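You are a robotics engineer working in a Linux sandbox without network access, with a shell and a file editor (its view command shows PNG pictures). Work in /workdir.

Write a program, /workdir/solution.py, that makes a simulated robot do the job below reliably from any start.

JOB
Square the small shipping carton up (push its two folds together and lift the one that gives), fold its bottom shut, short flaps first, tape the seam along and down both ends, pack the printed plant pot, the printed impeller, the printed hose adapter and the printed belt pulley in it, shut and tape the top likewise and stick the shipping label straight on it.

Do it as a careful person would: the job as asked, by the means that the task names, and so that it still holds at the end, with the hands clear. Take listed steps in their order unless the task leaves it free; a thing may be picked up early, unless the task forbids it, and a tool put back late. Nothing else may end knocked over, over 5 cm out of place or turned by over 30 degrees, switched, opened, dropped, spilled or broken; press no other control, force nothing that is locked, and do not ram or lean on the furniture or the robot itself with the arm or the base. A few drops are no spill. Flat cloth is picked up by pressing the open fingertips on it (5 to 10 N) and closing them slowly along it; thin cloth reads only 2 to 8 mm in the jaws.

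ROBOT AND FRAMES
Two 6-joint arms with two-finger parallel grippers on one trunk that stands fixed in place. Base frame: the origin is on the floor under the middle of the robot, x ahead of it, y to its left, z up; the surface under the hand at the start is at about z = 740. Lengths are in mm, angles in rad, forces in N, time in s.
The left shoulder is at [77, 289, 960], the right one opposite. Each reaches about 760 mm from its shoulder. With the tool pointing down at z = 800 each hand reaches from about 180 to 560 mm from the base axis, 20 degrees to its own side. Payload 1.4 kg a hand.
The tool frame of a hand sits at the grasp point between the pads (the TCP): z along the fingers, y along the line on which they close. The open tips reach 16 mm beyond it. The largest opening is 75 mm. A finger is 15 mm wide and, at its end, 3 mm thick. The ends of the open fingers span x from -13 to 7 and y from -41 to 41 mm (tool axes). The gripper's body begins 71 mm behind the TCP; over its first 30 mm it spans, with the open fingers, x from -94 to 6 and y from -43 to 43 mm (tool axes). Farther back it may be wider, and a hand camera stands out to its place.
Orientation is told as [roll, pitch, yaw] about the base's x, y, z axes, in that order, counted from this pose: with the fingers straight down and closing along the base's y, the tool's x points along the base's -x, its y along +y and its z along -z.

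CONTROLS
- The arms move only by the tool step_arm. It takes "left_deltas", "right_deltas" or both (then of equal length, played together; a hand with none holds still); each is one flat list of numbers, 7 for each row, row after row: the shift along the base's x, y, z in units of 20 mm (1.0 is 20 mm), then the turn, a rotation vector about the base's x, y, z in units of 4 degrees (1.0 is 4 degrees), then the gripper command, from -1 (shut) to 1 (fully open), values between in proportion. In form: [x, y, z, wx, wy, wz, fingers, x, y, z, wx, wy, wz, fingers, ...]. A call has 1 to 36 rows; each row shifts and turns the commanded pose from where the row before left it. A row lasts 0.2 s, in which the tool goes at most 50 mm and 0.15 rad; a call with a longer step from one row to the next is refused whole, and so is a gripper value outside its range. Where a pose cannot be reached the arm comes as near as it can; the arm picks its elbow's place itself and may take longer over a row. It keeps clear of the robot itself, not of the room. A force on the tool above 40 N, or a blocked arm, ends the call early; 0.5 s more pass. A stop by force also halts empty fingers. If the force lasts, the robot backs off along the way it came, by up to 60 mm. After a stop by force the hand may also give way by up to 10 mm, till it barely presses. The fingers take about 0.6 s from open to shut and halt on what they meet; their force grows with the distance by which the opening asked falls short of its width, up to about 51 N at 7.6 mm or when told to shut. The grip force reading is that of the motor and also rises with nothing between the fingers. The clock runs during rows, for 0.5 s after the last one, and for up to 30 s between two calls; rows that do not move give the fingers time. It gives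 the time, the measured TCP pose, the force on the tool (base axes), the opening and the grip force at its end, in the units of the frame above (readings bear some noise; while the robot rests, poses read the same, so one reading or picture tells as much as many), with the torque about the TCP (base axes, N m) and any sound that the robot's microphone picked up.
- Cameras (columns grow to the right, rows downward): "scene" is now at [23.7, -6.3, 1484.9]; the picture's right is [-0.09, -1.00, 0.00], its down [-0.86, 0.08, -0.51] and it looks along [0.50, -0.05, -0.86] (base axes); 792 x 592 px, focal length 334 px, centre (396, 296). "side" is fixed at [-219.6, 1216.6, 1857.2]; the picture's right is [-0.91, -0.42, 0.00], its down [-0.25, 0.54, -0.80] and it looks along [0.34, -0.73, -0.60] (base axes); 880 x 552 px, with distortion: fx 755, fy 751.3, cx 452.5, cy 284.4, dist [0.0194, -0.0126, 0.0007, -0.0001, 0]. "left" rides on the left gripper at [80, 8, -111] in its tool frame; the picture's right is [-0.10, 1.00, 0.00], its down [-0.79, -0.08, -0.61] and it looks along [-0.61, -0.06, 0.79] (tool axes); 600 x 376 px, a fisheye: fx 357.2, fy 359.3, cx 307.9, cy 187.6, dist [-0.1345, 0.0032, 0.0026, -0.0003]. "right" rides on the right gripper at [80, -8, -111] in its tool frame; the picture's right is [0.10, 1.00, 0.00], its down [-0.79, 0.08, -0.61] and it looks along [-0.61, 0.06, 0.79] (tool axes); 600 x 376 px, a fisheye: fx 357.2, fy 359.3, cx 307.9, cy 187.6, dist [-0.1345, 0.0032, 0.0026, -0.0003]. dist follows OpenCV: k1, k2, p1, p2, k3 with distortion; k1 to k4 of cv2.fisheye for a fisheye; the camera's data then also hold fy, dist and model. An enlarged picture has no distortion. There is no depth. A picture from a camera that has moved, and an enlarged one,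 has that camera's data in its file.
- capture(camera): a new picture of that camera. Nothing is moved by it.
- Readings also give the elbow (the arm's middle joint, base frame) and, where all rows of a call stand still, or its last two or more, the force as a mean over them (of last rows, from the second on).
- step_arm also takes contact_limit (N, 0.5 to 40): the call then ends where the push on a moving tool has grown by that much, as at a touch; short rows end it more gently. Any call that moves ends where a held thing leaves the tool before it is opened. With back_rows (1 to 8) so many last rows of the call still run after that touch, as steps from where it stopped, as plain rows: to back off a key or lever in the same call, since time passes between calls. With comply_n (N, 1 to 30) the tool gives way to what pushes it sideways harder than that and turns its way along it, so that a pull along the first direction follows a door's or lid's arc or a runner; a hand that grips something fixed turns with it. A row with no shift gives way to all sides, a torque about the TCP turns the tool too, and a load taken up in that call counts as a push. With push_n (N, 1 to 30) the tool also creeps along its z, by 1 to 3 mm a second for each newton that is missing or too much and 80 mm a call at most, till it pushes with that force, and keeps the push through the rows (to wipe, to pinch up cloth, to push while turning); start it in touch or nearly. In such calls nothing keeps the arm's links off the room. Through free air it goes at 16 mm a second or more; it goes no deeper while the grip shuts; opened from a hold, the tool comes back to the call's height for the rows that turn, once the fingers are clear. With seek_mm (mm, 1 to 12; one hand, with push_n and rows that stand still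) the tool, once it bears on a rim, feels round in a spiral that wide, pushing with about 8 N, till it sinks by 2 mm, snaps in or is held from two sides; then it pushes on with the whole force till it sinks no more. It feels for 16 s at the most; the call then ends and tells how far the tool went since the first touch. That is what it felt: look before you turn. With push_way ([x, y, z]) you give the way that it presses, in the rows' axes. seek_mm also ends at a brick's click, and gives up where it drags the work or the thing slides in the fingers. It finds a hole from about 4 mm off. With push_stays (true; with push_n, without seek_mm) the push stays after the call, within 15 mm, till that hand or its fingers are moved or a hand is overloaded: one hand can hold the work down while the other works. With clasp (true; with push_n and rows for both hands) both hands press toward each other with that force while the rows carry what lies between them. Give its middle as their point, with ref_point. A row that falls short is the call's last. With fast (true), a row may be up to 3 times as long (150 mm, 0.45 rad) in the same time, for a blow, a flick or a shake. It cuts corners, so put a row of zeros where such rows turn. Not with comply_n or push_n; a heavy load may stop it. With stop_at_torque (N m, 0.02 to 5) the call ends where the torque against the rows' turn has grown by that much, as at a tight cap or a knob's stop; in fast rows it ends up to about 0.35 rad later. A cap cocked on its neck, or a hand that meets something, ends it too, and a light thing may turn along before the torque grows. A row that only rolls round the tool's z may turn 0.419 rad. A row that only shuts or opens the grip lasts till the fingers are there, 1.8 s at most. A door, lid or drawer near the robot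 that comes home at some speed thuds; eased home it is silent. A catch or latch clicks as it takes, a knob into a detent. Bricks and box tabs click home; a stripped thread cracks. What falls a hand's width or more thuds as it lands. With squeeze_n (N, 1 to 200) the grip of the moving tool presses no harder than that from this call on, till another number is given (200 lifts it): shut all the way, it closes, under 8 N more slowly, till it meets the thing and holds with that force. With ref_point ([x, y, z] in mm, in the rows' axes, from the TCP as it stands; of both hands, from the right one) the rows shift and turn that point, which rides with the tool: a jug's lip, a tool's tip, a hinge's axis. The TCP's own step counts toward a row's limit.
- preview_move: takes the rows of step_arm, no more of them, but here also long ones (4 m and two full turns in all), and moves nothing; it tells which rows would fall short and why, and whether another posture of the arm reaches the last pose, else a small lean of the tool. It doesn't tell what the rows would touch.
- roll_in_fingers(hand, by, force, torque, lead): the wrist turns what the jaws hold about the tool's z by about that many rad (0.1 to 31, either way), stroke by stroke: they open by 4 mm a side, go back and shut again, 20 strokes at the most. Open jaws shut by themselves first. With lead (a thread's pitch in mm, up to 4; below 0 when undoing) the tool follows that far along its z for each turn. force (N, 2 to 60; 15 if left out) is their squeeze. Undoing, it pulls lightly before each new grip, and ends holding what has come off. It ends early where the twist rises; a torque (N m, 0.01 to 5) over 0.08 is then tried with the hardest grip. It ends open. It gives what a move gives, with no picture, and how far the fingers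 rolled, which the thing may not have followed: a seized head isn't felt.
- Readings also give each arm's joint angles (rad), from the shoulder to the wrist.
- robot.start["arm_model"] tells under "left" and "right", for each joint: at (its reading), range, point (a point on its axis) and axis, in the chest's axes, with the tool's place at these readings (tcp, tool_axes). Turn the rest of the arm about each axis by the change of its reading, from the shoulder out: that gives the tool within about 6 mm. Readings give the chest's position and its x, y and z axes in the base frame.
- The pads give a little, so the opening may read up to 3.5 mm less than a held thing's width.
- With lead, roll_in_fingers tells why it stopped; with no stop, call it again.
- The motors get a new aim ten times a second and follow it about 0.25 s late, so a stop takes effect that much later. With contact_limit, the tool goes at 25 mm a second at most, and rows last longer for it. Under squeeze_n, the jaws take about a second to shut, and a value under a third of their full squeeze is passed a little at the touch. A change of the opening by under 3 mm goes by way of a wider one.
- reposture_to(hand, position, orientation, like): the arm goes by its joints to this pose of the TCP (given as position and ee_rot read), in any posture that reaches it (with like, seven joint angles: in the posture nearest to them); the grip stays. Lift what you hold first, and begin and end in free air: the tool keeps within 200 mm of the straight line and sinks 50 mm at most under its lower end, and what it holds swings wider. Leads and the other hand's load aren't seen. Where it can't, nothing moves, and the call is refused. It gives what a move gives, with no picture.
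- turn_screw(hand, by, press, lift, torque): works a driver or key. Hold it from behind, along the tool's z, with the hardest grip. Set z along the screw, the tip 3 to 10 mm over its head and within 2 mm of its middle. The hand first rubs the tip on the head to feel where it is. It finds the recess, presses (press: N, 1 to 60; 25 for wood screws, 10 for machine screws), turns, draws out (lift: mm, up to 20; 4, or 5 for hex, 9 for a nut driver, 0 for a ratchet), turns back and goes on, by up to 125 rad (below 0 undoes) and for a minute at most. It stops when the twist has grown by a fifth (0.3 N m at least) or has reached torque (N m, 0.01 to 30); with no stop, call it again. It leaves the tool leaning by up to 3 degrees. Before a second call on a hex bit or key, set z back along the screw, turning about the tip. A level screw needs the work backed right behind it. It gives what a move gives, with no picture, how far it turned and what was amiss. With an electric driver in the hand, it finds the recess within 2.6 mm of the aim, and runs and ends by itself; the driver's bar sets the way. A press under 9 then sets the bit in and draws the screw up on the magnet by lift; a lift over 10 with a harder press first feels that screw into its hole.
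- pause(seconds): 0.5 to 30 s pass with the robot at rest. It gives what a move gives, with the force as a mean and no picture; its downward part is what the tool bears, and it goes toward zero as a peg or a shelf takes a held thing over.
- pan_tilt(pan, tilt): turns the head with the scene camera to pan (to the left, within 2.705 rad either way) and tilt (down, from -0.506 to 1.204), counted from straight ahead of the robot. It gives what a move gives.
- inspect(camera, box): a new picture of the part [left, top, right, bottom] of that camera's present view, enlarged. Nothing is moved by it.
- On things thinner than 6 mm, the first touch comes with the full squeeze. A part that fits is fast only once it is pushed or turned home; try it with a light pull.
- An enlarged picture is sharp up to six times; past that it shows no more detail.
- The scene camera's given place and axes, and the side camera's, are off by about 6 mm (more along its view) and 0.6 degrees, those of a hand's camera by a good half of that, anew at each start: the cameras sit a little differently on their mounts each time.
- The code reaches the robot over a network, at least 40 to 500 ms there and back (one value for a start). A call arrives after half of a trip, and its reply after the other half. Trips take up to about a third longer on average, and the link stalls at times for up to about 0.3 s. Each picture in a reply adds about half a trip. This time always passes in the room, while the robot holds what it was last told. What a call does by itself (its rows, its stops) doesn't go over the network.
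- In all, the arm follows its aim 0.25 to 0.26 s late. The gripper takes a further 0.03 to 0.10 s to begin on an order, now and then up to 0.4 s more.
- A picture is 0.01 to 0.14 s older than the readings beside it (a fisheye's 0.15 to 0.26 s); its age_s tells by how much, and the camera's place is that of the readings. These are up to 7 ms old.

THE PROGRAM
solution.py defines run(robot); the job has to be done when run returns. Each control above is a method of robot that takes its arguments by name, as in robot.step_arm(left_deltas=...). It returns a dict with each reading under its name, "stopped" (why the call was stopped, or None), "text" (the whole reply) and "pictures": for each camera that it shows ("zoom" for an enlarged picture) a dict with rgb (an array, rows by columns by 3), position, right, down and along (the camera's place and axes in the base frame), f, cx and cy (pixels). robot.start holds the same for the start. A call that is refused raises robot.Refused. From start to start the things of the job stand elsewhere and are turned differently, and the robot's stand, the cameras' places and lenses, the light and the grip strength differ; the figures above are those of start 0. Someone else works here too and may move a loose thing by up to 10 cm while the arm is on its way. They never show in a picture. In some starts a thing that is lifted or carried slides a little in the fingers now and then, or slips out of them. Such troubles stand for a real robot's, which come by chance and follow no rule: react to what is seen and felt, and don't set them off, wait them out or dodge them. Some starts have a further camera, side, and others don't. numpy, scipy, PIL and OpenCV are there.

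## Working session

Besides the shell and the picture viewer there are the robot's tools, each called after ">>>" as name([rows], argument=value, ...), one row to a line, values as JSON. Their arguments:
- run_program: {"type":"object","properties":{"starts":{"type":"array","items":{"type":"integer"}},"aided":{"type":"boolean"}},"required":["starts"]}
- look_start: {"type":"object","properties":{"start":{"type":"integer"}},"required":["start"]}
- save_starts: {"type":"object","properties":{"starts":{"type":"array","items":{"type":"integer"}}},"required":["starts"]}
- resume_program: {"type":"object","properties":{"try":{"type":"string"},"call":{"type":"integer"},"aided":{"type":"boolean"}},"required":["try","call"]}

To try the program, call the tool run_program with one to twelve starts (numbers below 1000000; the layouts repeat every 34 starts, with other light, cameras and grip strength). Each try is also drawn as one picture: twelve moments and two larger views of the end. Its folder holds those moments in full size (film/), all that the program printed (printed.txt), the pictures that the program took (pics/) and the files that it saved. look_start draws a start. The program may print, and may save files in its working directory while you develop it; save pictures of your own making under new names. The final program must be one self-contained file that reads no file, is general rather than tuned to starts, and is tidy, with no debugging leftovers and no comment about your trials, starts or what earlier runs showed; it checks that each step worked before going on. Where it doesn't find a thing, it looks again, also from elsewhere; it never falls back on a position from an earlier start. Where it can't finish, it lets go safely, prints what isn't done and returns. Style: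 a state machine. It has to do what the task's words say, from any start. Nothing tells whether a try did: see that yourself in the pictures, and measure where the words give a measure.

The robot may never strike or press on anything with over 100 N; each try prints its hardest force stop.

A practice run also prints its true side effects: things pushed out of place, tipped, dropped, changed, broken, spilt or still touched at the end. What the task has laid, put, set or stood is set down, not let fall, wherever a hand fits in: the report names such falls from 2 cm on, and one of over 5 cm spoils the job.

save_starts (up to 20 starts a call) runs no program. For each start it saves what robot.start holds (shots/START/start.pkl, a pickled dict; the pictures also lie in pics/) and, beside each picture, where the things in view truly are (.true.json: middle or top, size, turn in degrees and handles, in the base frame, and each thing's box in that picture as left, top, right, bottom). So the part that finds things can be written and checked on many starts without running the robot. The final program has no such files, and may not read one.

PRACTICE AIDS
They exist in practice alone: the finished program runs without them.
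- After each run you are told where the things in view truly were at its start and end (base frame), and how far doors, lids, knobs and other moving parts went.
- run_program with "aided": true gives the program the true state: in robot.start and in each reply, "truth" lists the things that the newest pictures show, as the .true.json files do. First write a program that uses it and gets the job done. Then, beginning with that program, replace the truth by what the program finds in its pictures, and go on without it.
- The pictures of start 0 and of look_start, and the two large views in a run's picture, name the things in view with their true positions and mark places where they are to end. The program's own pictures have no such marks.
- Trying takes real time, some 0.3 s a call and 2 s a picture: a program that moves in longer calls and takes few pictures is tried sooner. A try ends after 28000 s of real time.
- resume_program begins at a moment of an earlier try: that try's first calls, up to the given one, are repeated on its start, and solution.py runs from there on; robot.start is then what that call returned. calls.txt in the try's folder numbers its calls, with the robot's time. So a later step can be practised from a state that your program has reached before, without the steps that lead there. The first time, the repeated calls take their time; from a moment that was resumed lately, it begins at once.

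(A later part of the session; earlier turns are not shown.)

```bash
cd /workdir && cat src/00_geometry.py src/10_things.py src/30_arms.py
```

```text
"""Make up a shipping carton, pack four printed parts in it, seal it and label it.

The job is a state machine (class Job). Each state looks before it acts, checks its result and names the next state.
Lengths are in mm and forces in N; angles are in degrees, except joint angles and the robot's own readings.
"""
import math
from collections import Counter, namedtuple
from contextlib import suppress

import cv2
import numpy as np
from scipy.optimize import least_squares, minimize
from scipy.spatial.transform import Rotation

X, Y, Z = np.eye(3)
HANDS = ("left", "right")
SIDE = {"left": 1, "right": -1}
OTHER = {"left": "right", "right": "left"}
TABLE = 740.0


class Trouble(Exception):
    """A step did not work; the state machine may try it again."""


# ---------------------------------------------------------------- geometry

def vec(*values):
    return np.array(values[0] if len(values) == 1 else values, float)


def norm(v):
    return math.sqrt(float(np.dot(v, v)))


def unit(v):
    return vec(v) / norm(v)


def level(v):
    return vec(v[0], v[1], 0)


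def cross(a, b):
    return vec(a[1] * b[2] - a[2] * b[1], a[2] * b[0] - a[0] * b[2], a[0] * b[1] - a[1] * b[0])


def sin(angle):
    return math.sin(math.radians(angle))


def cos(angle):
    return math.cos(math.radians(angle))


def wrap(angle, period=360):
    return (angle + period / 2) % period - period / 2


def heading(angle):
    return vec(cos(angle), sin(angle), 0)


def azimuth(v):
    return math.degrees(math.atan2(v[1], v[0]))


def rot(axis, angle):
    x, y, z = unit(axis)
    k = vec([0, -z, y], [z, 0, -x], [-y, x, 0])
    return np.eye(3) + sin(angle) * k + (1 - cos(angle)) * k @ k


def turn_between(a, b):
    """The rotation vector, in degrees, that turns axes a into axes b."""
    return np.degrees(Rotation.from_matrix(b @ a.T).as_rotvec())


def axes(z, x):
    """Right-handed axes with the given z, and x as near to the given one as can be."""
    z = unit(z)
    x = unit(x - z * (x @ z))
    return np.column_stack([x, cross(z, x), z])


def leaning(way, tilt):
    """The direction that is tilted from straight down towards a level way."""
    return sin(tilt) * way - cos(tilt) * Z


def steps(start, end, most):
    """Evenly spaced values after start, up to end, at most so far apart."""
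    return np.linspace(start, end, max(1, math.ceil(abs(end - start) / most)) + 1)[1:]


def corners(low, high):
    return vec([(x, y, z) for x in (low[0], high[0]) for y in (low[1], high[1]) for z in (low[2], high[2])])


def ring(x, y, z, radius, count=20):
    angles = np.linspace(0, 2 * math.pi, count, endpoint=False)
    return np.column_stack([x + radius * np.cos(angles), y + radius * np.sin(angles), np.full(count, z)])


def drum(x, y, radius, bottom, top):
    return np.vstack([ring(x, y, bottom, radius), ring(x, y, top, radius)])


def beads(a, b, radius, count):
    """A row of spheres (x, y, z, radius) from a to b."""
    return np.column_stack([np.linspace(a, b, count), np.full(count, radius)])


class Spot(namedtuple("Spot", "x y yaw")):
    """A place and a heading on the table."""

    @property
    def origin(self):
        return vec(self.x, self.y, TABLE)

    @property
    def axes(self):
        c, s = cos(self.yaw), sin(self.yaw)
        return vec([c, -s, 0], [s, c, 0], [0, 0, 1])

    @property
    def along(self):
        return heading(self.yaw)

    @property
    def across(self):
        """Square to the right of the heading: away from the robot, for a carton whose seam runs to the left."""
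        return heading(self.yaw - 90)

    def at(self, along=0, across=0, height=0):
        return self.origin + along * self.along + across * self.across + height * Z

    def put(self, points):
        """Points (or spheres) of a thing's own frame, x along the heading and z up from the table, in the base frame."""
        placed = np.array(points, float)
        placed[..., :3] = self.origin + placed[..., :3] @ self.axes.T
        return placed

    def towards(self, other, share):
        return Spot(self.x + share * (other.x - self.x), self.y + share * (other.y - self.y),
                    self.yaw + share * wrap(other.yaw - self.yaw))

    def turned(self, angle, about):
        return Spot(*(about + rot(Z, angle) @ (self.origin - about))[:2], self.yaw + angle)

    def off(self, other):
        """The distance and the angle to another spot."""
        return math.hypot(other.x - self.x, other.y - self.y), abs(wrap(other.yaw - self.yaw))


# ---------------------------------------------------------------- the shapes of things, each in its own frame

class Box:
    """An obstacle: a box between two corners, in the frame of a spot, optionally leaning back."""

    def __init__(self, spot, low, high, lean=0):
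        self.axes = spot.axes @ rot(Y, lean)
        self.centre = spot.origin + self.axes @ (vec(low) + vec(high)) / 2
        self.half = (vec(high) - vec(low)) / 2

    def corners(self):
        return self.centre + corners(-self.half, self.half) @ self.axes.T


def clearance(spheres, boxes):
    """The least distance between the spheres and the boxes; negative where they overlap."""
    if not boxes:
        return 999.0
    local = (spheres[:, :3] - vec([b.centre for b in boxes])[:, None]) @ vec([b.axes for b in boxes])
    out = np.abs(local) - vec([b.half for b in boxes])[:, None]
    distance = np.sqrt((np.maximum(out, 0) ** 2).sum(2)) + np.minimum(out.max(2), 0)
    return float((distance - spheres[:, 3]).min())


def separation(a, b):
    """The least distance between two sets of spheres."""
    return float((np.sqrt(((a[:, None, :3] - b[:, :3]) ** 2).sum(2)) - a[:, None, 3] - b[:, 3]).min())


ORIGIN = Spot(0, 0, 0)
PLATE_BACK, PLATE_FRONT, PLATE_SIDE, PLATE_TOP = -72.6, 153.7, 408.2, 893.0
TRUNK = [Box(ORIGIN, (PLATE_BACK, -PLATE_SIDE, 85), (PLATE_FRONT, PLATE_SIDE, PLATE_TOP - TABLE)),
         Box(ORIGIN, (-70, -30, 0), (-10, 30, 700)), Box(ORIGIN, (-70, -70, 690), (50, 70, 850))]

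# A part is a stack of drums (radius, bottom, top); it is gripped with the fingertips at grip height.
Part = namedtuple("Part", "name colour hand drums grip")
POT = Part("plant pot", "purple", "left", ((20.5, 0, 8), (23, 8, 17), (25.5, 17, 40), (24, 40, 48)), 22)
IMPELLER = Part("impeller", "red", "left", ((27, 0, 4), (25, 4, 20), (8, 20, 26)), 3)
ADAPTER = Part("hose adapter", "green", "right", ((22.5, 0, 18), (25, 18, 22), (16, 22, 38)), 6)
PULLEY = Part("belt pulley", "yellow", "right", ((23, 0, 22),), 6)
PARTS = (IMPELLER, PULLEY, ADAPTER, POT)


def part_size(part):
    return max(d[0] for d in part.drums), part.drums[-1][2]


def part_box(part, spot):
    radius, height = part_size(part)
    return Box(spot, (-radius, -radius, 0), (radius, radius, height))


# The tape gun lies on its side, x towards its roller; its own frame has z = 0 in the middle of the tape's width.
GUN_HALF = 29.0
GUN_ROLL = drum(33, 11, 51, -23, 26)
GUN_HANDLE = corners((-149, -26, -16), (-25, -8, 13))
GUN_ROLLER = drum(140, -49, 11, -24, 24)
ROLLER = vec(142, -51, 0)
GUN_TAPE = np.vstack([drum(142, -51, 12, -23, 24), drum(66, 20, 8, -23, 24)])
GUN_SPHERES = np.vstack([beads((-138, -17, 0), (-30, -17, 0), 18, 6), np.c_[ring(33, 11, 0, 24, 6), np.full(6, 34)],
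                         [(100, -22, 0, 28), (140, -47, -14, 16), (140, -47, 14, 16)]])


def gun_boxes(spot):
    return [Box(spot, (-153, -30, 0), (-20, -4, 48)), Box(spot, (-22, -47, 0), (90, 63, 60)),
            Box(spot, (90, -63, 0), (154, -5, 58))]


# The feeder's x points to the label's free end.
FEEDER = corners((-59, -60, 0), (59, 60, 75))
LABEL_LENGTH, LABEL_WIDTH, LABEL_HEIGHT, LABEL_AHEAD = 114.0, 76.0, 75.0, 26.0
LABEL = corners((-LABEL_LENGTH / 2, -LABEL_WIDTH / 2, 0), (LABEL_LENGTH / 2, LABEL_WIDTH / 2, 0))


def feeder_boxes(spot):
    return [Box(spot, (-59, -60, 0), (59, 60, 76)), Box(spot, (59, -39, 60), (84, 39, 78))]


# The instruction board leans back along its x; it is known by its brown pictures (to the left, up, radius).
BOARD_LEAN = 25
BOARD_PICTURES = ((148, 226, 28), (50, 228, 32), (-48, 228, 30), (-147, 228, 33), (148, 140, 35), (50, 142, 38),
                  (-49, 132, 34), (100, 52, 39), (-99, 50, 42))


def board_pictures(spot, grown=0):
    return [spot.put(ring(up, left, 0, radius + grown)[:, ::-1] @ rot(Y, BOARD_LEAN).T) for left, up, radius in BOARD_PICTURES]


def board_box(spot):
    return Box(spot, (0, -212, 0), (90, 212, 300), BOARD_LEAN)


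# The carton's x runs along its seam. Flat, its spot is the middle of the lower long wall.
END, FLANK, WALL, FLAP = 113.0, 77.0, 104.0, 75.0
TUBE = WALL / 2 + FLAP
UPSIDE_DOWN, UPRIGHT = 181.0, 108.0       # the height of the shut upper face, standing on the open flaps or on the bottom
FLAT_LOW, FLAT_HIGH, FLAT_SLOT = vec(-261, -TUBE, 0), vec(111, TUBE, 11), -42.0


def lying_shape(skew):
    """The carton on its long wall, with the end walls at an angle: 0 is flat and 90 is square."""
    top = vec(-150 * cos(skew), 0, max(150 * sin(skew) + 3, 11))
    low = corners((-END + 1, -TUBE, 0), (END - 1, TUBE, 0))[::2]
    return np.vstack([low, low + top])


def standing_shape(top, flaps=()):
    """The walls, and the upper flaps (left, right, near, far) folded in by their angles."""
    bodies = [corners((-END, -FLANK, 0), (END, FLANK, top - 3))]
    for angle, out, hinge, width in zip(flaps, (X, -X, Y, -Y), (END - 3, END - 3, FLANK, FLANK), (71, 71, 110, 110)):
        edge = hinge * out + (top - 4) * Z + width * np.outer((1, -1), cross(Z, out))
        bodies.append(np.vstack([edge, edge + FLAP * (cos(angle) * Z - sin(angle) * out)]))
    return bodies


def room_boxes(bench):
    """The walls, the door beside the bench, and the next job's things beyond the yellow line."""
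    return [Box(bench, (-900, -1200, -200), (700, -1010, 900)), Box(bench, (-900, -1200, -200), (-80, -905, 900)),
            Box(bench, (630, -1200, -200), (800, 900, 900)), Box(bench, (70, 40, 0), (300, 150, 45)),
            Box(bench, (50, 150, 0), (330, 700, 95)), Box(Spot(*bench.at(370, -220)[:2], bench.yaw), (0, -215, 0), (90, 215, 300), BOARD_LEAN)]


def table_box(bench):
    return Box(bench, (0, -1010, -40), (630, 900, 0))


def cloud(spot, low, high):
    """Points, as spheres of no size, that fill the lower and the upper face of a box."""
    x, y = (np.linspace(a, b, math.ceil((b - a) / 38) + 1) for a, b in zip(low[:2], high[:2]))
    return spot.put(np.stack(np.meshgrid(x, y, (low[2], high[2]), [0.]), -1).reshape(-1, 4))


# ---------------------------------------------------------------- the arms

LOWEST = vec(-2.583, -1.536, .035, -1.536, .035, -2.059)
HIGHEST = vec(3.019, 2.059, 3.054, 1.536, 3.107, 2.059)
STIFFNESS = vec(80, 80, 80, 10, 10, 10)                     # N m per rad
MOST_LEAD = 110.0                                           # an arm whose command leads by much more counts as blocked
UPPER_ARM, FOREARM, FOREARM_BEND = 264.0, math.hypot(245, 60), math.atan2(60, 245)
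DOWN = np.diag([-1.0, 1.0, -1.0])
REST = np.radians([0, -30, 100, 35, 90, 0])
TIP = 16.0
SHUT, WIDE = 0.0, 75.0


class Aim(namedtuple("Aim", "position axes loads opening", defaults=((), None))):
    """Where the tool is to be, the (force, point) pairs that it is to exert there, and how far its fingers open."""

    @property
    def tip(self):
        return self.position + TIP * self.axes[:, 2]

    def shifted(self, shift):
        return Aim(self.position + shift, self.axes, tuple((force, at + shift) for force, at in self.loads), self.opening)

    def back(self, distance):
        return self.free().shifted(-distance * self.axes[:, 2])

    def free(self):
        return self._replace(loads=())

    def pushing(self, force, at=None):
        return self._replace(loads=self.loads + ((force, self.tip if at is None else at),))

    def opened(self, opening):
        return self._replace(opening=opening)


def fingertip(point, tool, opening=None):
    return Aim(point - TIP * tool[:, 2], tool, (), opening)


# What a hand carries, in the tool's frame: spheres round it, its weight and where that acts.
Burden = namedtuple("Burden", "spheres weight centre")


def joints(hand, aim):
    """The joint angles for an aim, and how far it lies inside the arm's reach, roughly in mm."""
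    side, x, z = SIDE[hand], aim.axes[:, 0], aim.axes[:, 2]
    wrist = aim.position - 166.3 * z - 44 * x - (60, 300 * side, 960)
    swing = math.atan2(wrist[1], wrist[0])
    out = vec(math.cos(swing), math.sin(swing), 0)
    yaw = math.asin(max(-1.0, min(1.0, z[1] * out[0] - z[0] * out[1])))
    pitch = (math.atan2(-z[2], z @ out) + math.pi / 2) % (2 * math.pi) - math.pi / 2
    ahead, up = wrist @ out - 20 - 74 * math.cos(pitch), wrist[2] + 74 * math.sin(pitch)
    span = math.hypot(ahead, up)
    bend = math.acos(max(-1.0, min(1.0, (span ** 2 - UPPER_ARM ** 2 - FOREARM ** 2) / (2 * UPPER_ARM * FOREARM))))
    shoulder = math.atan2(ahead, up) - math.atan2(FOREARM * math.sin(bend), UPPER_ARM + FOREARM * math.cos(bend))
    elbow = bend + FOREARM_BEND
    under = -math.sin(pitch) * out - math.cos(pitch) * Z
    roll = math.atan2(x @ cross(z, under), x @ under)
    q = vec(-side * swing, shoulder, elbow, pitch - shoulder - elbow + math.pi / 2, math.pi / 2 + side * yaw, -side * roll)
    return q, min(200 * min((q - LOWEST).min(), (HIGHEST - q).min()), UPPER_ARM + FOREARM - span)


def links(hand, q):
    """The tool's pose at joint angles, with a point on each joint's axis, those axes, and the forearm's start."""
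    side = SIDE[hand]
    out = vec(math.cos(q[0]), -side * math.sin(q[0]), 0)
    left = vec(-out[1], out[0], 0)
    fore, pitch = q[1] + q[2] - math.pi / 2, q[1] + q[2] + q[3] - math.pi / 2
    base = vec(60, 300 * side, 960)
    shoulder = base + 20 * out
    elbow = shoulder + UPPER_ARM * (math.sin(q[1]) * out + math.cos(q[1]) * Z)
    forward, over = math.cos(fore) * out - math.sin(fore) * Z, math.sin(fore) * out + math.cos(fore) * Z
    knuckle = elbow + 245 * forward + 60 * over
    straight, up = math.cos(pitch) * out - math.sin(pitch) * Z, math.sin(pitch) * out + math.cos(pitch) * Z
    wrist = knuckle + 74 * straight
    yaw, roll = side * (q[4] - math.pi / 2), -side * q[5]
    z = math.cos(yaw) * straight + math.sin(yaw) * left
    y = math.cos(yaw) * left - math.sin(yaw) * straight
    x, y = math.sin(roll) * y - math.cos(roll) * up, math.cos(roll) * y + math.sin(roll) * up
    tool = Aim(wrist + 166.3 * z + 44 * x, np.column_stack([x, y, z]))
    points, turns = vec(base, shoulder, elbow, knuckle, wrist, wrist), vec(-side * Z, left, left, left, side * up, -side * z)
    return tool, points, turns, elbow + 50 * forward + 60 * over


def hand_spheres(opening):
    fingers = [(x, side * (opening / 2 + y), z, r) for side in (1, -1) for x, y, z, r in
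               ((-3, 0, 8, 8), (-12, 2, -12, 13), (-8, 8, -45, 15), (-40, 11, -42, 15), (-72, 12, -58, 17))]
    return np.vstack([beads((-44, 0, -166), (-44, 0, -105), 32, 3), beads((10, 0, -110), (62, 0, -112), 10, 4), [(80, 0, -113, 22)],
                      [(x, y, -86, 23) for x in (-75, -44, -12) for y in (-24, 24)], fingers])


def arm_spheres(hand, q, opening=SHUT, burden=None):
    """Spheres round an arm, from the shoulder out, its hand and what that carries."""
    tool, (_, shoulder, elbow, knuckle, wrist, _), turns, forearm = links(hand, q)
    share = np.arange(6)[:, None] / 5
    centres = np.vstack([shoulder + share[1:] * (elbow - shoulder), forearm + share * (knuckle - forearm),
                         (knuckle + wrist) / 2, wrist, wrist + 50 * SIDE[hand] * turns[4]])
    held = HAND_SPHERES[round(opening / 5)]
    held = held.copy() if burden is None else np.vstack([held, burden.spheres])
    held[:, :3] = tool.position + held[:, :3] @ tool.axes.T
    return np.vstack([np.column_stack([centres, ARM_RADII]), held])


ARM_RADII = vec([36, 36, 36, 40, 42] + [38] * 6 + [40, 33, 34])
HAND_SPHERES = [hand_spheres(opening) for opening in range(0, 80, 5)]


def command_for(hand, aim, burden=None):
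    """The pose to command so that the soft joints, giving way to the loads, bring the tool to the aim."""
    loads = aim.loads + (((burden.weight * Z, aim.position + aim.axes @ burden.centre),) if burden else ())
    if not loads:
        return aim
    q = joints(hand, aim)[0]
    nominal, points, turns, _ = links(hand, q)
    give = sum((np.cross(at - points, force) * turns).sum(1) for force, at in loads) / 1000 / STIFFNESS
    lead = norm(links(hand, q + give)[0].position - nominal.position)
    bent = links(hand, q + give * MOST_LEAD / max(lead, MOST_LEAD))[0]
    return Aim(aim.position + bent.position - nominal.position, bent.axes)


def find_route(start, goal, room, wanted=28):
    """Joint angles that lead from start to goal, by two growing trees; room(q) is the clearance there."""
    ends = [(q, room(q) - 3) for q in (start, goal)]

    def is_free(a, b):
        count = math.ceil(np.abs(b - a).max() / .045) + 1
        for share in sorted(np.linspace(0, 1, count), key=lambda s: abs(s - .5)):
            q = a + share * (b - a)
            if room(q) < min(wanted, *(spare + 60 * np.abs(q - end).max() for end, spare in ends)):
                return False
        return True

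    if is_free(start, goal):
        return [goal]
    random = np.random.default_rng(1)
    trees = [[[start]], [[goal]]]
    for attempt in range(1500):
        grown, other = trees[attempt % 2], trees[1 - attempt % 2]
        target = start + random.random() * (goal - start) + random.normal(size=6) * .6 * min(1.5, .4 + attempt / 100) - vec(0, .3, 0, 0, 0, 0)
        target = np.clip(target, LOWEST + vec(1.2, .4, .5, .1, .3, .05), HIGHEST - vec(1.6, .3, .4, .1, .3, .05))
        branch = min(grown, key=lambda path: norm(path[-1] - target))
        target = branch[-1] + (target - branch[-1]) * min(1, .7 / norm(target - branch[-1]))
        if not is_free(branch[-1], target):
            continue
        grown.append(branch + [target])
        meeting = min(other, key=lambda path: norm(path[-1] - target))
        if is_free(target, meeting[-1]):
            path = (grown[-1] + meeting[::-1])[::1 if attempt % 2 == 0 else -1]
            short = [start]
            while len(path) > 1:
                path = path[next(i for i in range(len(path) - 1, 0, -1) if i == 1 or is_free(path[0], path[i])):]
                short.append(path[0])
            return short[1:]
    return None


class Arms:
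    """Moves the two arms and keeps track of what they were last told."""

    def __init__(self, robot):
        self.robot = robot
        self.reading = robot.start
        self.burden = dict.fromkeys(HANDS)
        self.opening = {hand: self.width(hand) for hand in HANDS}
        self.aim = {hand: self.pose(hand) for hand in HANDS}
        self.command = dict(self.aim)
        self.sounds = []

    def pose(self, hand):
        return Aim(vec(self.reading[hand + "_position"]), Rotation.from_euler("xyz", self.reading[hand + "_ee_rot"]).as_matrix() @ DOWN)

    def width(self, hand):
        return float(self.reading[hand + "_gripper_width"])

    def spheres(self, hand):
        return arm_spheres(hand, joints(hand, self.pose(hand))[0], max(0, min(WIDE, self.width(hand))), self.burden[hand])

    def note(self, reply):
        self.reading = reply
        self.sounds += [line for line in reply["text"].splitlines() if line.startswith("heard")]

    def pause(self, seconds):
        self.note(self.robot.pause(seconds=seconds))

    def move(self, speed=25, turn=7, squeeze=None, **ways):
        """Plays aims (one or a list for each hand) together, at so many mm and degrees a row at the most."""
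        ways = {hand: way if isinstance(way, list) else [way] for hand, way in ways.items()}
        rows = {hand: [] for hand in ways}
        for aims in zip(*ways.values()):
            deltas = {}
            for hand, aim in zip(ways, aims):
                before, after = self.command[hand], command_for(hand, aim, self.burden[hand])
                deltas[hand] = (after.position - before.position, turn_between(before.axes, after.axes))
                self.aim[hand], self.command[hand] = aim, after
                self.opening[hand] = self.opening[hand] if aim.opening is None else aim.opening
            count = max(1, *(math.ceil(max(norm(shift) / speed, norm(angle) / turn)) for shift, angle in deltas.values()))
            for hand, (shift, angle) in deltas.items():
                rows[hand] += [[*shift / count / 20, *angle / count / 4, self.opening[hand] / WIDE * 2 - 1]] * count
        options = {"squeeze_n": squeeze} if squeeze else {}
        for first in range(0, len(next(iter(rows.values()))), 36):
            try:
                self.note(self.robot.step_arm(**{hand + "_deltas": [float(v) for row in rows[hand][first:first + 36] for v in row]
                                                 for hand in ways}, **options))
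                fault = self.reading["stopped"] or ("out of reach" in self.reading["text"] and "a pose was out of reach")
            except self.robot.Refused as refusal:
                fault = str(refusal)
            if fault:
                for hand in ways:
                    self.aim[hand] = self.command[hand] = self.pose(hand)
                raise Trouble(f"the move ended early: {fault}")

    def fingers(self, hand, opening, squeeze=200):
        """Opens or shuts the fingers and gives their width."""
        self.move(squeeze=squeeze, **{hand: self.aim[hand].opened(opening)})
        return self.width(hand)

    def beyond(self, hand, aim, point=None):
        """How far a point that rides with the tool, by default its tip, is from where the aim puts it."""
        point, pose = aim.tip if point is None else point, self.pose(hand)
        return pose.position + pose.axes @ aim.axes.T @ (point - aim.position) - point

    def touch(self, most=30, **feelers):
        """Feels along a way from an aim, for each hand (aim, way[, point]), till the tool bears on something.

        The command leads by 10 mm, and a tool that does not follow it is in touch. Gives how far along the way that is.
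        """
        depths = dict.fromkeys(feelers, 0.0)
        for _ in range(8):
            self.move(6, **{hand: aim.free().shifted((depths[hand] + 10) * way) for hand, (aim, way, *_) in feelers.items()})
            found = {hand: self.beyond(hand, aim, *point) @ way for hand, (aim, way, *point) in feelers.items()}
            if all(abs(found[hand] - depths[hand]) < 2.5 for hand in feelers):
                return found
            if max(found.values()) > most:
                break
            depths = found
        raise Trouble("nothing was felt where it should be")

    def settle(self, hand):
        """Takes out what the tool, in free air, has come to rest off its aim."""
        aim = self.aim[hand]
        error = aim.position - self.pose(hand).position
        if norm(error) > 2:
            self.move(**{hand: aim.shifted(.8 * error)})

    def resync(self, hand):
        """Tells the arm its aim afresh and in full, since a stop leaves it open what it was last told."""
        aim = self.aim[hand]
        with suppress(self.robot.Refused):
            self.note(self.robot.reposture_to(hand=hand, position=aim.position.tolist(), like=list(self.reading[hand + "_joint angles"]),
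                                              orientation=Rotation.from_matrix(aim.axes @ DOWN).as_euler("xyz").tolist()))
            self.command[hand] = aim

    def travel(self, obstacles, speed=36, **goals):
        """Brings hands to their aims through free air, round the obstacles and each other."""
        here = {hand: joints(hand, self.pose(hand))[0] for hand in HANDS}
        ways = {}
        for hand, goal in goals.items():
            q, spare = joints(hand, goal)
            if spare < 0:
                raise Trouble(f"the {hand} hand cannot reach {goal.position.round()}")
            other = OTHER[hand]
            beside = arm_spheres(other, here[other], self.opening[other], self.burden[other])

            def room(angles):
                spheres = arm_spheres(hand, angles, WIDE if goal.opening else self.opening[hand], self.burden[hand])
                wrist = spheres[12]
                return min(clearance(spheres, obstacles + TRUNK), separation(spheres, beside) - 20,
                           math.hypot(wrist[0] - 60, wrist[1] - 300 * SIDE[hand]) - 70 if wrist[0] > 0 else -1)

            route = find_route(np.clip(here[hand], LOWEST, HIGHEST), q, room)
            if route is None:
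                raise Trouble(f"no way found for the {hand} arm")
            ways[hand], here[hand] = self.spread(hand, [here[hand]] + route, speed), q
        if len(ways) == 2:
            count = max(map(len, ways.values()))
            both = {hand: way + way[-1:] * (count - len(way)) for hand, way in ways.items()}
            shapes = [[arm_spheres(hand, q, WIDE, self.burden[hand]) for q in both[hand]] for hand in HANDS]
            turns = [both] if min(map(separation, *shapes)) > 50 else [{hand: way} for hand, way in ways.items()]
        else:
            turns = [ways]
        for together in turns:
            self.move(48, 8.4, **{hand: [links(hand, q)[0].opened(goals[hand].opening) for q in way[:-1]] + [goals[hand]]
                                  for hand, way in together.items()})

    @staticmethod
    def spread(hand, route, speed):
        """One set of joint angles a row along a route, slower at its corners and ends."""
        rows = []
        for a, b in zip(route, route[1:]):
            poses = [links(hand, q)[0] for q in np.linspace(a, b, 9)]
            count = 8 * max(max(norm(p.position - o.position) / speed, norm(turn_between(o.axes, p.axes)) / (speed / 4.7))
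                            for o, p in zip(poses, poses[1:]))
            pace = np.r_[.5, np.ones(max(0, math.ceil(count - 1))), .5]
            rows += [a + share * (b - a) for share in np.cumsum(pace) / pace.sum()]
        return rows


def rest_aim(hand):
    return links(hand, REST)[0]
```

```bash
cd /workdir && cat src/40_poses.py
```

```text
# ---------------------------------------------------------------- the poses of each manoeuvre

SQUARE_ON, ASLANT = 90.0, 135.0           # the seam's heading for two-handed work, and for taping
SPREAD = 12                               # how far the short top flaps stand out for packing


def outward(hand, point):
    """The level direction from a shoulder to a point."""
    return unit(level(point - (60, 300 * SIDE[hand], 0)))


def from_above(hand, point, tilt, roll=0, opening=None):
    """The fingertips at a point, with the tool leaning away from its shoulder."""
    way = outward(hand, point)
    return fingertip(point, axes(leaning(way, tilt), -way) @ rot(Z, roll), opening)


def drag_aim(hand, flat, height):
    point = flat.at(70 if hand == "left" else -190, 0, height)
    return from_above(hand, point, float(np.clip((norm(level(point - (60, 300 * SIDE[hand], 0))) - 330) / 6, 5, 45)), 0, SHUT)


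def pin_aim(flat, across, height):
    """The left fingertips, which slip in between the near flaps and hold the lower one down."""
    way = heading(flat.yaw - 107)
    return fingertip(flat.at(-20, across, height), axes(leaning(way, 33), cross(Z, way)), SHUT)


def hold_aim(flat, height):
    """The right fingertips on the far flaps, opposite the left ones."""
    return from_above("right", flat.at(-10, 92, height), 30, 0, SHUT)


def fold_aim(flat, angle, radius=150, height=3):
    """The right fingertips on the fold that gives, with the end wall raised to an angle."""
    lean = .3 + .25 * float(np.clip((angle - 60) / 40, 0, 1))
    tool = axes(.1 * flat.across + lean * flat.along - (1.02 - .4 * lean) * Z, -flat.across)
    return fingertip(flat.at(-112 - radius * cos(angle), -30, height + radius * sin(angle)), tool, SHUT)


# A quarter turn about the seam's direction, near side up. The carton may swing between the turning fingertips, so these
# take it on the near side of its centre of gravity. From the middle of the walls, as the carton is before: how far it
# reaches down, up and away from the robot, and where the fingertips go (away, up). With both ends open it would fold
# flat again between two fingertips; the right fingers then open by a span, and so keep their wall upright.
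Quarter = namedtuple("Quarter", "below above beyond axle span")
STAND_UP = Quarter(FLANK, FLANK, TUBE, (-12, 4), 56)
LAY_DOWN = Quarter(TUBE, UPSIDE_DOWN - TUBE, FLANK, (-52, -4), SHUT)
SET_UPRIGHT = Quarter(FLANK, FLANK, WALL / 2 + 3, (-38, -2), SHUT)
SHOVE = Quarter(72, None, 0, (0, 0), 40)                    # for sliding the standing carton, without a turn

# The ways in which the carton with the taped bottom can be: the box that it fills, and the turn that it needs next.
Posture = namedtuple("Posture", "low high quarter")
POSTURES = {"upside down": Posture((-END, -FLANK, 0), (END, FLANK, UPSIDE_DOWN), LAY_DOWN),
            "lying": Posture((-END, -WALL / 2 - 4, 0), (END, TUBE, 2 * FLANK), SET_UPRIGHT),
            "backwards": Posture((-END, -TUBE, 0), (END, WALL / 2 + 4, 2 * FLANK), STAND_UP),
            "open": Posture((-END, -FLANK, 0), (END, FLANK, UPRIGHT + FLAP), None)}


def clasp_aim(hand, carton, quarter, share, lift=0, gap=0, force=0):
    """The fingertips on an end wall, part of the way through a quarter turn."""
    inward, turn = -SIDE[hand] * carton.along, rot(carton.along, 90 * share)
    opening = quarter.span if hand == "right" else SHUT
    slant, tilt, roll = (48, 54 - 80 * share, 0) if opening else (47, 50 - 60 * share, 70 - 40 * share)
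    tool = axes(cos(slant) * leaning(carton.across, tilt) + sin(slant) * inward, inward) @ rot(Z, SIDE[hand] * roll)
    height = quarter.beyond * sin(90 * share) + quarter.below * cos(90 * share) + lift
    point = carton.at(SIDE[hand] * (END + gap), 0, height) + turn @ (quarter.axle[0] * carton.across + quarter.axle[1] * Z)
    return fingertip(point, tool, opening).pushing(force * inward)


def feeling_aim(hand, carton, quarter, height):
    """The fingertips, turned much as for a clasp, over the carton's upper side."""
    point = carton.at(SIDE[hand] * (END - 22), quarter.axle[0] / 2, quarter.below + quarter.above + height)
    return fingertip(point, clasp_aim(hand, carton, quarter, .3).axes, SHUT)


def slide_aim(hand, carton, height):
    """The shut fingertips on the squared carton's upper side, to slide it about."""
    return from_above(hand, carton.at(SIDE[hand] * 88, 0, height), 32, 0, SHUT)


def short_flap_aim(hand, carton, top, angle, gap=0, force=0, radius=50):
    out = SIDE[hand] * carton.along
    up_the_flap, off_the_flap = cos(angle) * Z - sin(angle) * out, cos(angle) * out + sin(angle) * Z
    point = carton.at(SIDE[hand] * 108.5, 0, top - 8) + radius * up_the_flap + (6 + gap) * off_the_flap
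    tilt = float(np.interp(angle, (0, 75, 115, 165), (50, 25, 25, 8)))
    return fingertip(point, axes(leaning(-out, tilt), out), SHUT).pushing(-force * off_the_flap)


def spread_aim(hand, carton, angle, gap=0, force=0, radius=55):
    """The shut fingertips inside a short top flap, which is folded out by an angle."""
    out = SIDE[hand] * carton.along
    up_the_flap, onto_the_flap = cos(angle) * Z + sin(angle) * out, cos(angle) * out - sin(angle) * Z
    point = carton.at(SIDE[hand] * 108.5, 0, UPRIGHT - 8) + radius * up_the_flap - (6 + gap) * onto_the_flap
    return fingertip(point, axes(leaning(carton.across, 12), -carton.across), SHUT).pushing(force * onto_the_flap)


def pinch_aim(carton, top, angle=0, lift=0, down=0, opening=None):
    """The left fingers round the end of the far long flap, which is folded in by an angle."""
    t, n = carton.along, carton.across
    up_the_flap = cos(angle) * Z - sin(angle) * n
    tool = axes(-sin(62) * t - cos(62) * up_the_flap, cos(62) * t - sin(62) * up_the_flap)
    aim = Aim(carton.at(80, 74.5, top - 4 + lift) + 50 * up_the_flap, tool, (), opening)
    return aim.pushing(-down * Z, carton.at(30))


def near_flap_aim(carton, top, angle, gap=0, force=0):
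    n = carton.across
    up_the_flap, off_the_flap = cos(angle) * Z + sin(angle) * n, sin(angle) * Z - cos(angle) * n
    point = carton.at(-35, -74.5, top - 4) + np.interp(angle, (30, 70), (52, 58)) * up_the_flap + (4 + gap) * off_the_flap
    return fingertip(point, axes(leaning(n, 55 - angle / 3) + .25 * carton.along, -n), SHUT).pushing(-force * off_the_flap)


def straddle_aim(carton, top, angle=90, gap=0, force=0):
    """The left fingertips, one over each long flap; the far flap is folded in by an angle."""
    n = carton.across
    up_the_flap, off_the_flap = cos(angle) * Z - sin(angle) * n, sin(angle) * Z + cos(angle) * n
    point = carton.at(70, 74.5, top - 4) + 46 * up_the_flap + (5 + gap) * off_the_flap
    return fingertip(point - 31 * n, axes(leaning(-carton.along, 27), -Z), 60).pushing(-force * off_the_flap, point)


def steady_aim(carton, top, force=0):
    """The left fingertips on the top beside the seam, clear of the tape gun at the left end."""
    way = heading(carton.yaw - 220)
    return fingertip(carton.at(18, 30, top), axes(leaning(way, 55), -way) @ rot(Z, -10), SHUT).pushing(-force * Z)


# A grip on the tape gun's handle: the tool's pose in the gun's frame. The gun is fetched by a plain one and
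# works by the reversed one, with the hand's camera towards the roll.
PLAIN_GRIPS = {tilt: Aim(vec(-80, -17, -4), axes(leaning(X, tilt), -X)) for tilt in (0, 12, 24, 36)}
REVERSED_GRIP = Aim(vec(-42, -17, -4), axes(leaning(X, 10), X))


def gun_grip_aim(gun, grip, lift=0, opening=None):
    return Aim(gun.put(grip.position + (GUN_HALF + lift) * Z), gun.axes @ grip.axes, (), opening)


def gun_burden(grip):
    spheres = np.column_stack([(GUN_SPHERES[:, :3] - grip.position) @ grip.axes, GUN_SPHERES[:, 3]])
    return Burden(spheres, 5.0, (vec(25, -5, -3) - grip.position) @ grip.axes)


def roller_aim(carton, grip, along, height, pitch, force=np.zeros(3), across=0):
    """The hand's pose that puts the roller's axis square across the seam; at pitch 0 the gun points straight down."""
    t = carton.along
    x, y = leaning(-t, pitch), -leaning(t, 90 - pitch)
    gun = np.column_stack([x, y, cross(x, y)])
    point = carton.at(along, across, height)
    return Aim(point + gun @ (grip.position - ROLLER), gun @ grip.axes).pushing(force, point)


def part_aim(part, spot, way, tilt, height=0, opening=None):
    """The fingers round a part, the tool leaning along a way with its camera trailing."""
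    return Aim(spot.at(0, 0, height + part.grip + TIP * cos(tilt)), axes(leaning(way, tilt), -way), (), opening)


def part_burden(part, tilt):
    radius, height = part_size(part)
    down = vec(sin(tilt), 0, cos(tilt))
    return Burden(np.r_[down * (part.grip + TIP * cos(tilt) - height / 2), radius + 3][None], 0, np.zeros(3))


TILTS = (8, 20, 35, 47)                   # at more than the last, the hand's camera would meet the table

# Where each part goes in the carton, how far the tool leans so that the hand fits in, where the hand enters, and at
# what height it moves aside. The places are a little too far out: the hand then nudges the carton, and so is at its wall.
Slot = namedtuple("Slot", "along across tilt entry height")
SLOTS = {IMPELLER: Slot(-84, 24, 40, -60, 26), PULLEY: Slot(84, -24, 40, 61, 26),
         ADAPTER: Slot(33, 25, 14, 25, 42), POT: Slot(-26, -25, 11, -19, 52)}
FLOOR = 7.0


def slot_aim(part, carton, along, across, height):
    """The hand with a part, so high over the carton's floor. High up it leans more, which lengthens its reach."""
    tilt = max(SLOTS[part].tilt, np.interp(height, (75, 120, 200), (11, 24, 38)))
    return part_aim(part, Spot(*carton.at(along, across)[:2], 0), -SIDE[part.hand] * carton.along, tilt, FLOOR + height)


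def label_goal(carton):
    return Spot(*carton.at(0, -18)[:2], carton.yaw)


def label_aim(label, height, skew, tilt, depth=13, opening=None):
    """The left fingers above and below the label's free end, at an angle to its length; the label dips by the tilt."""
    way = heading(label.yaw + 180 + skew)
    tool = rot(label.across, tilt) @ axes(way, cross(Z, way))
    return fingertip(label.at(LABEL_LENGTH / 2, 0, height) + depth * way, tool, opening)


def label_burden(skew):
    return Burden(np.r_[rot(Y, -skew) @ vec(0, 0, 45), 50][None], 0, np.zeros(3))


def smoothing_aim(label, along, height, force=0):
    """The right fingertips on the label's middle line."""
    way = heading(label.yaw - 50)
    return fingertip(label.at(along, 0, height), axes(leaning(way, 35), -way), SHUT).pushing(-force * Z)
```

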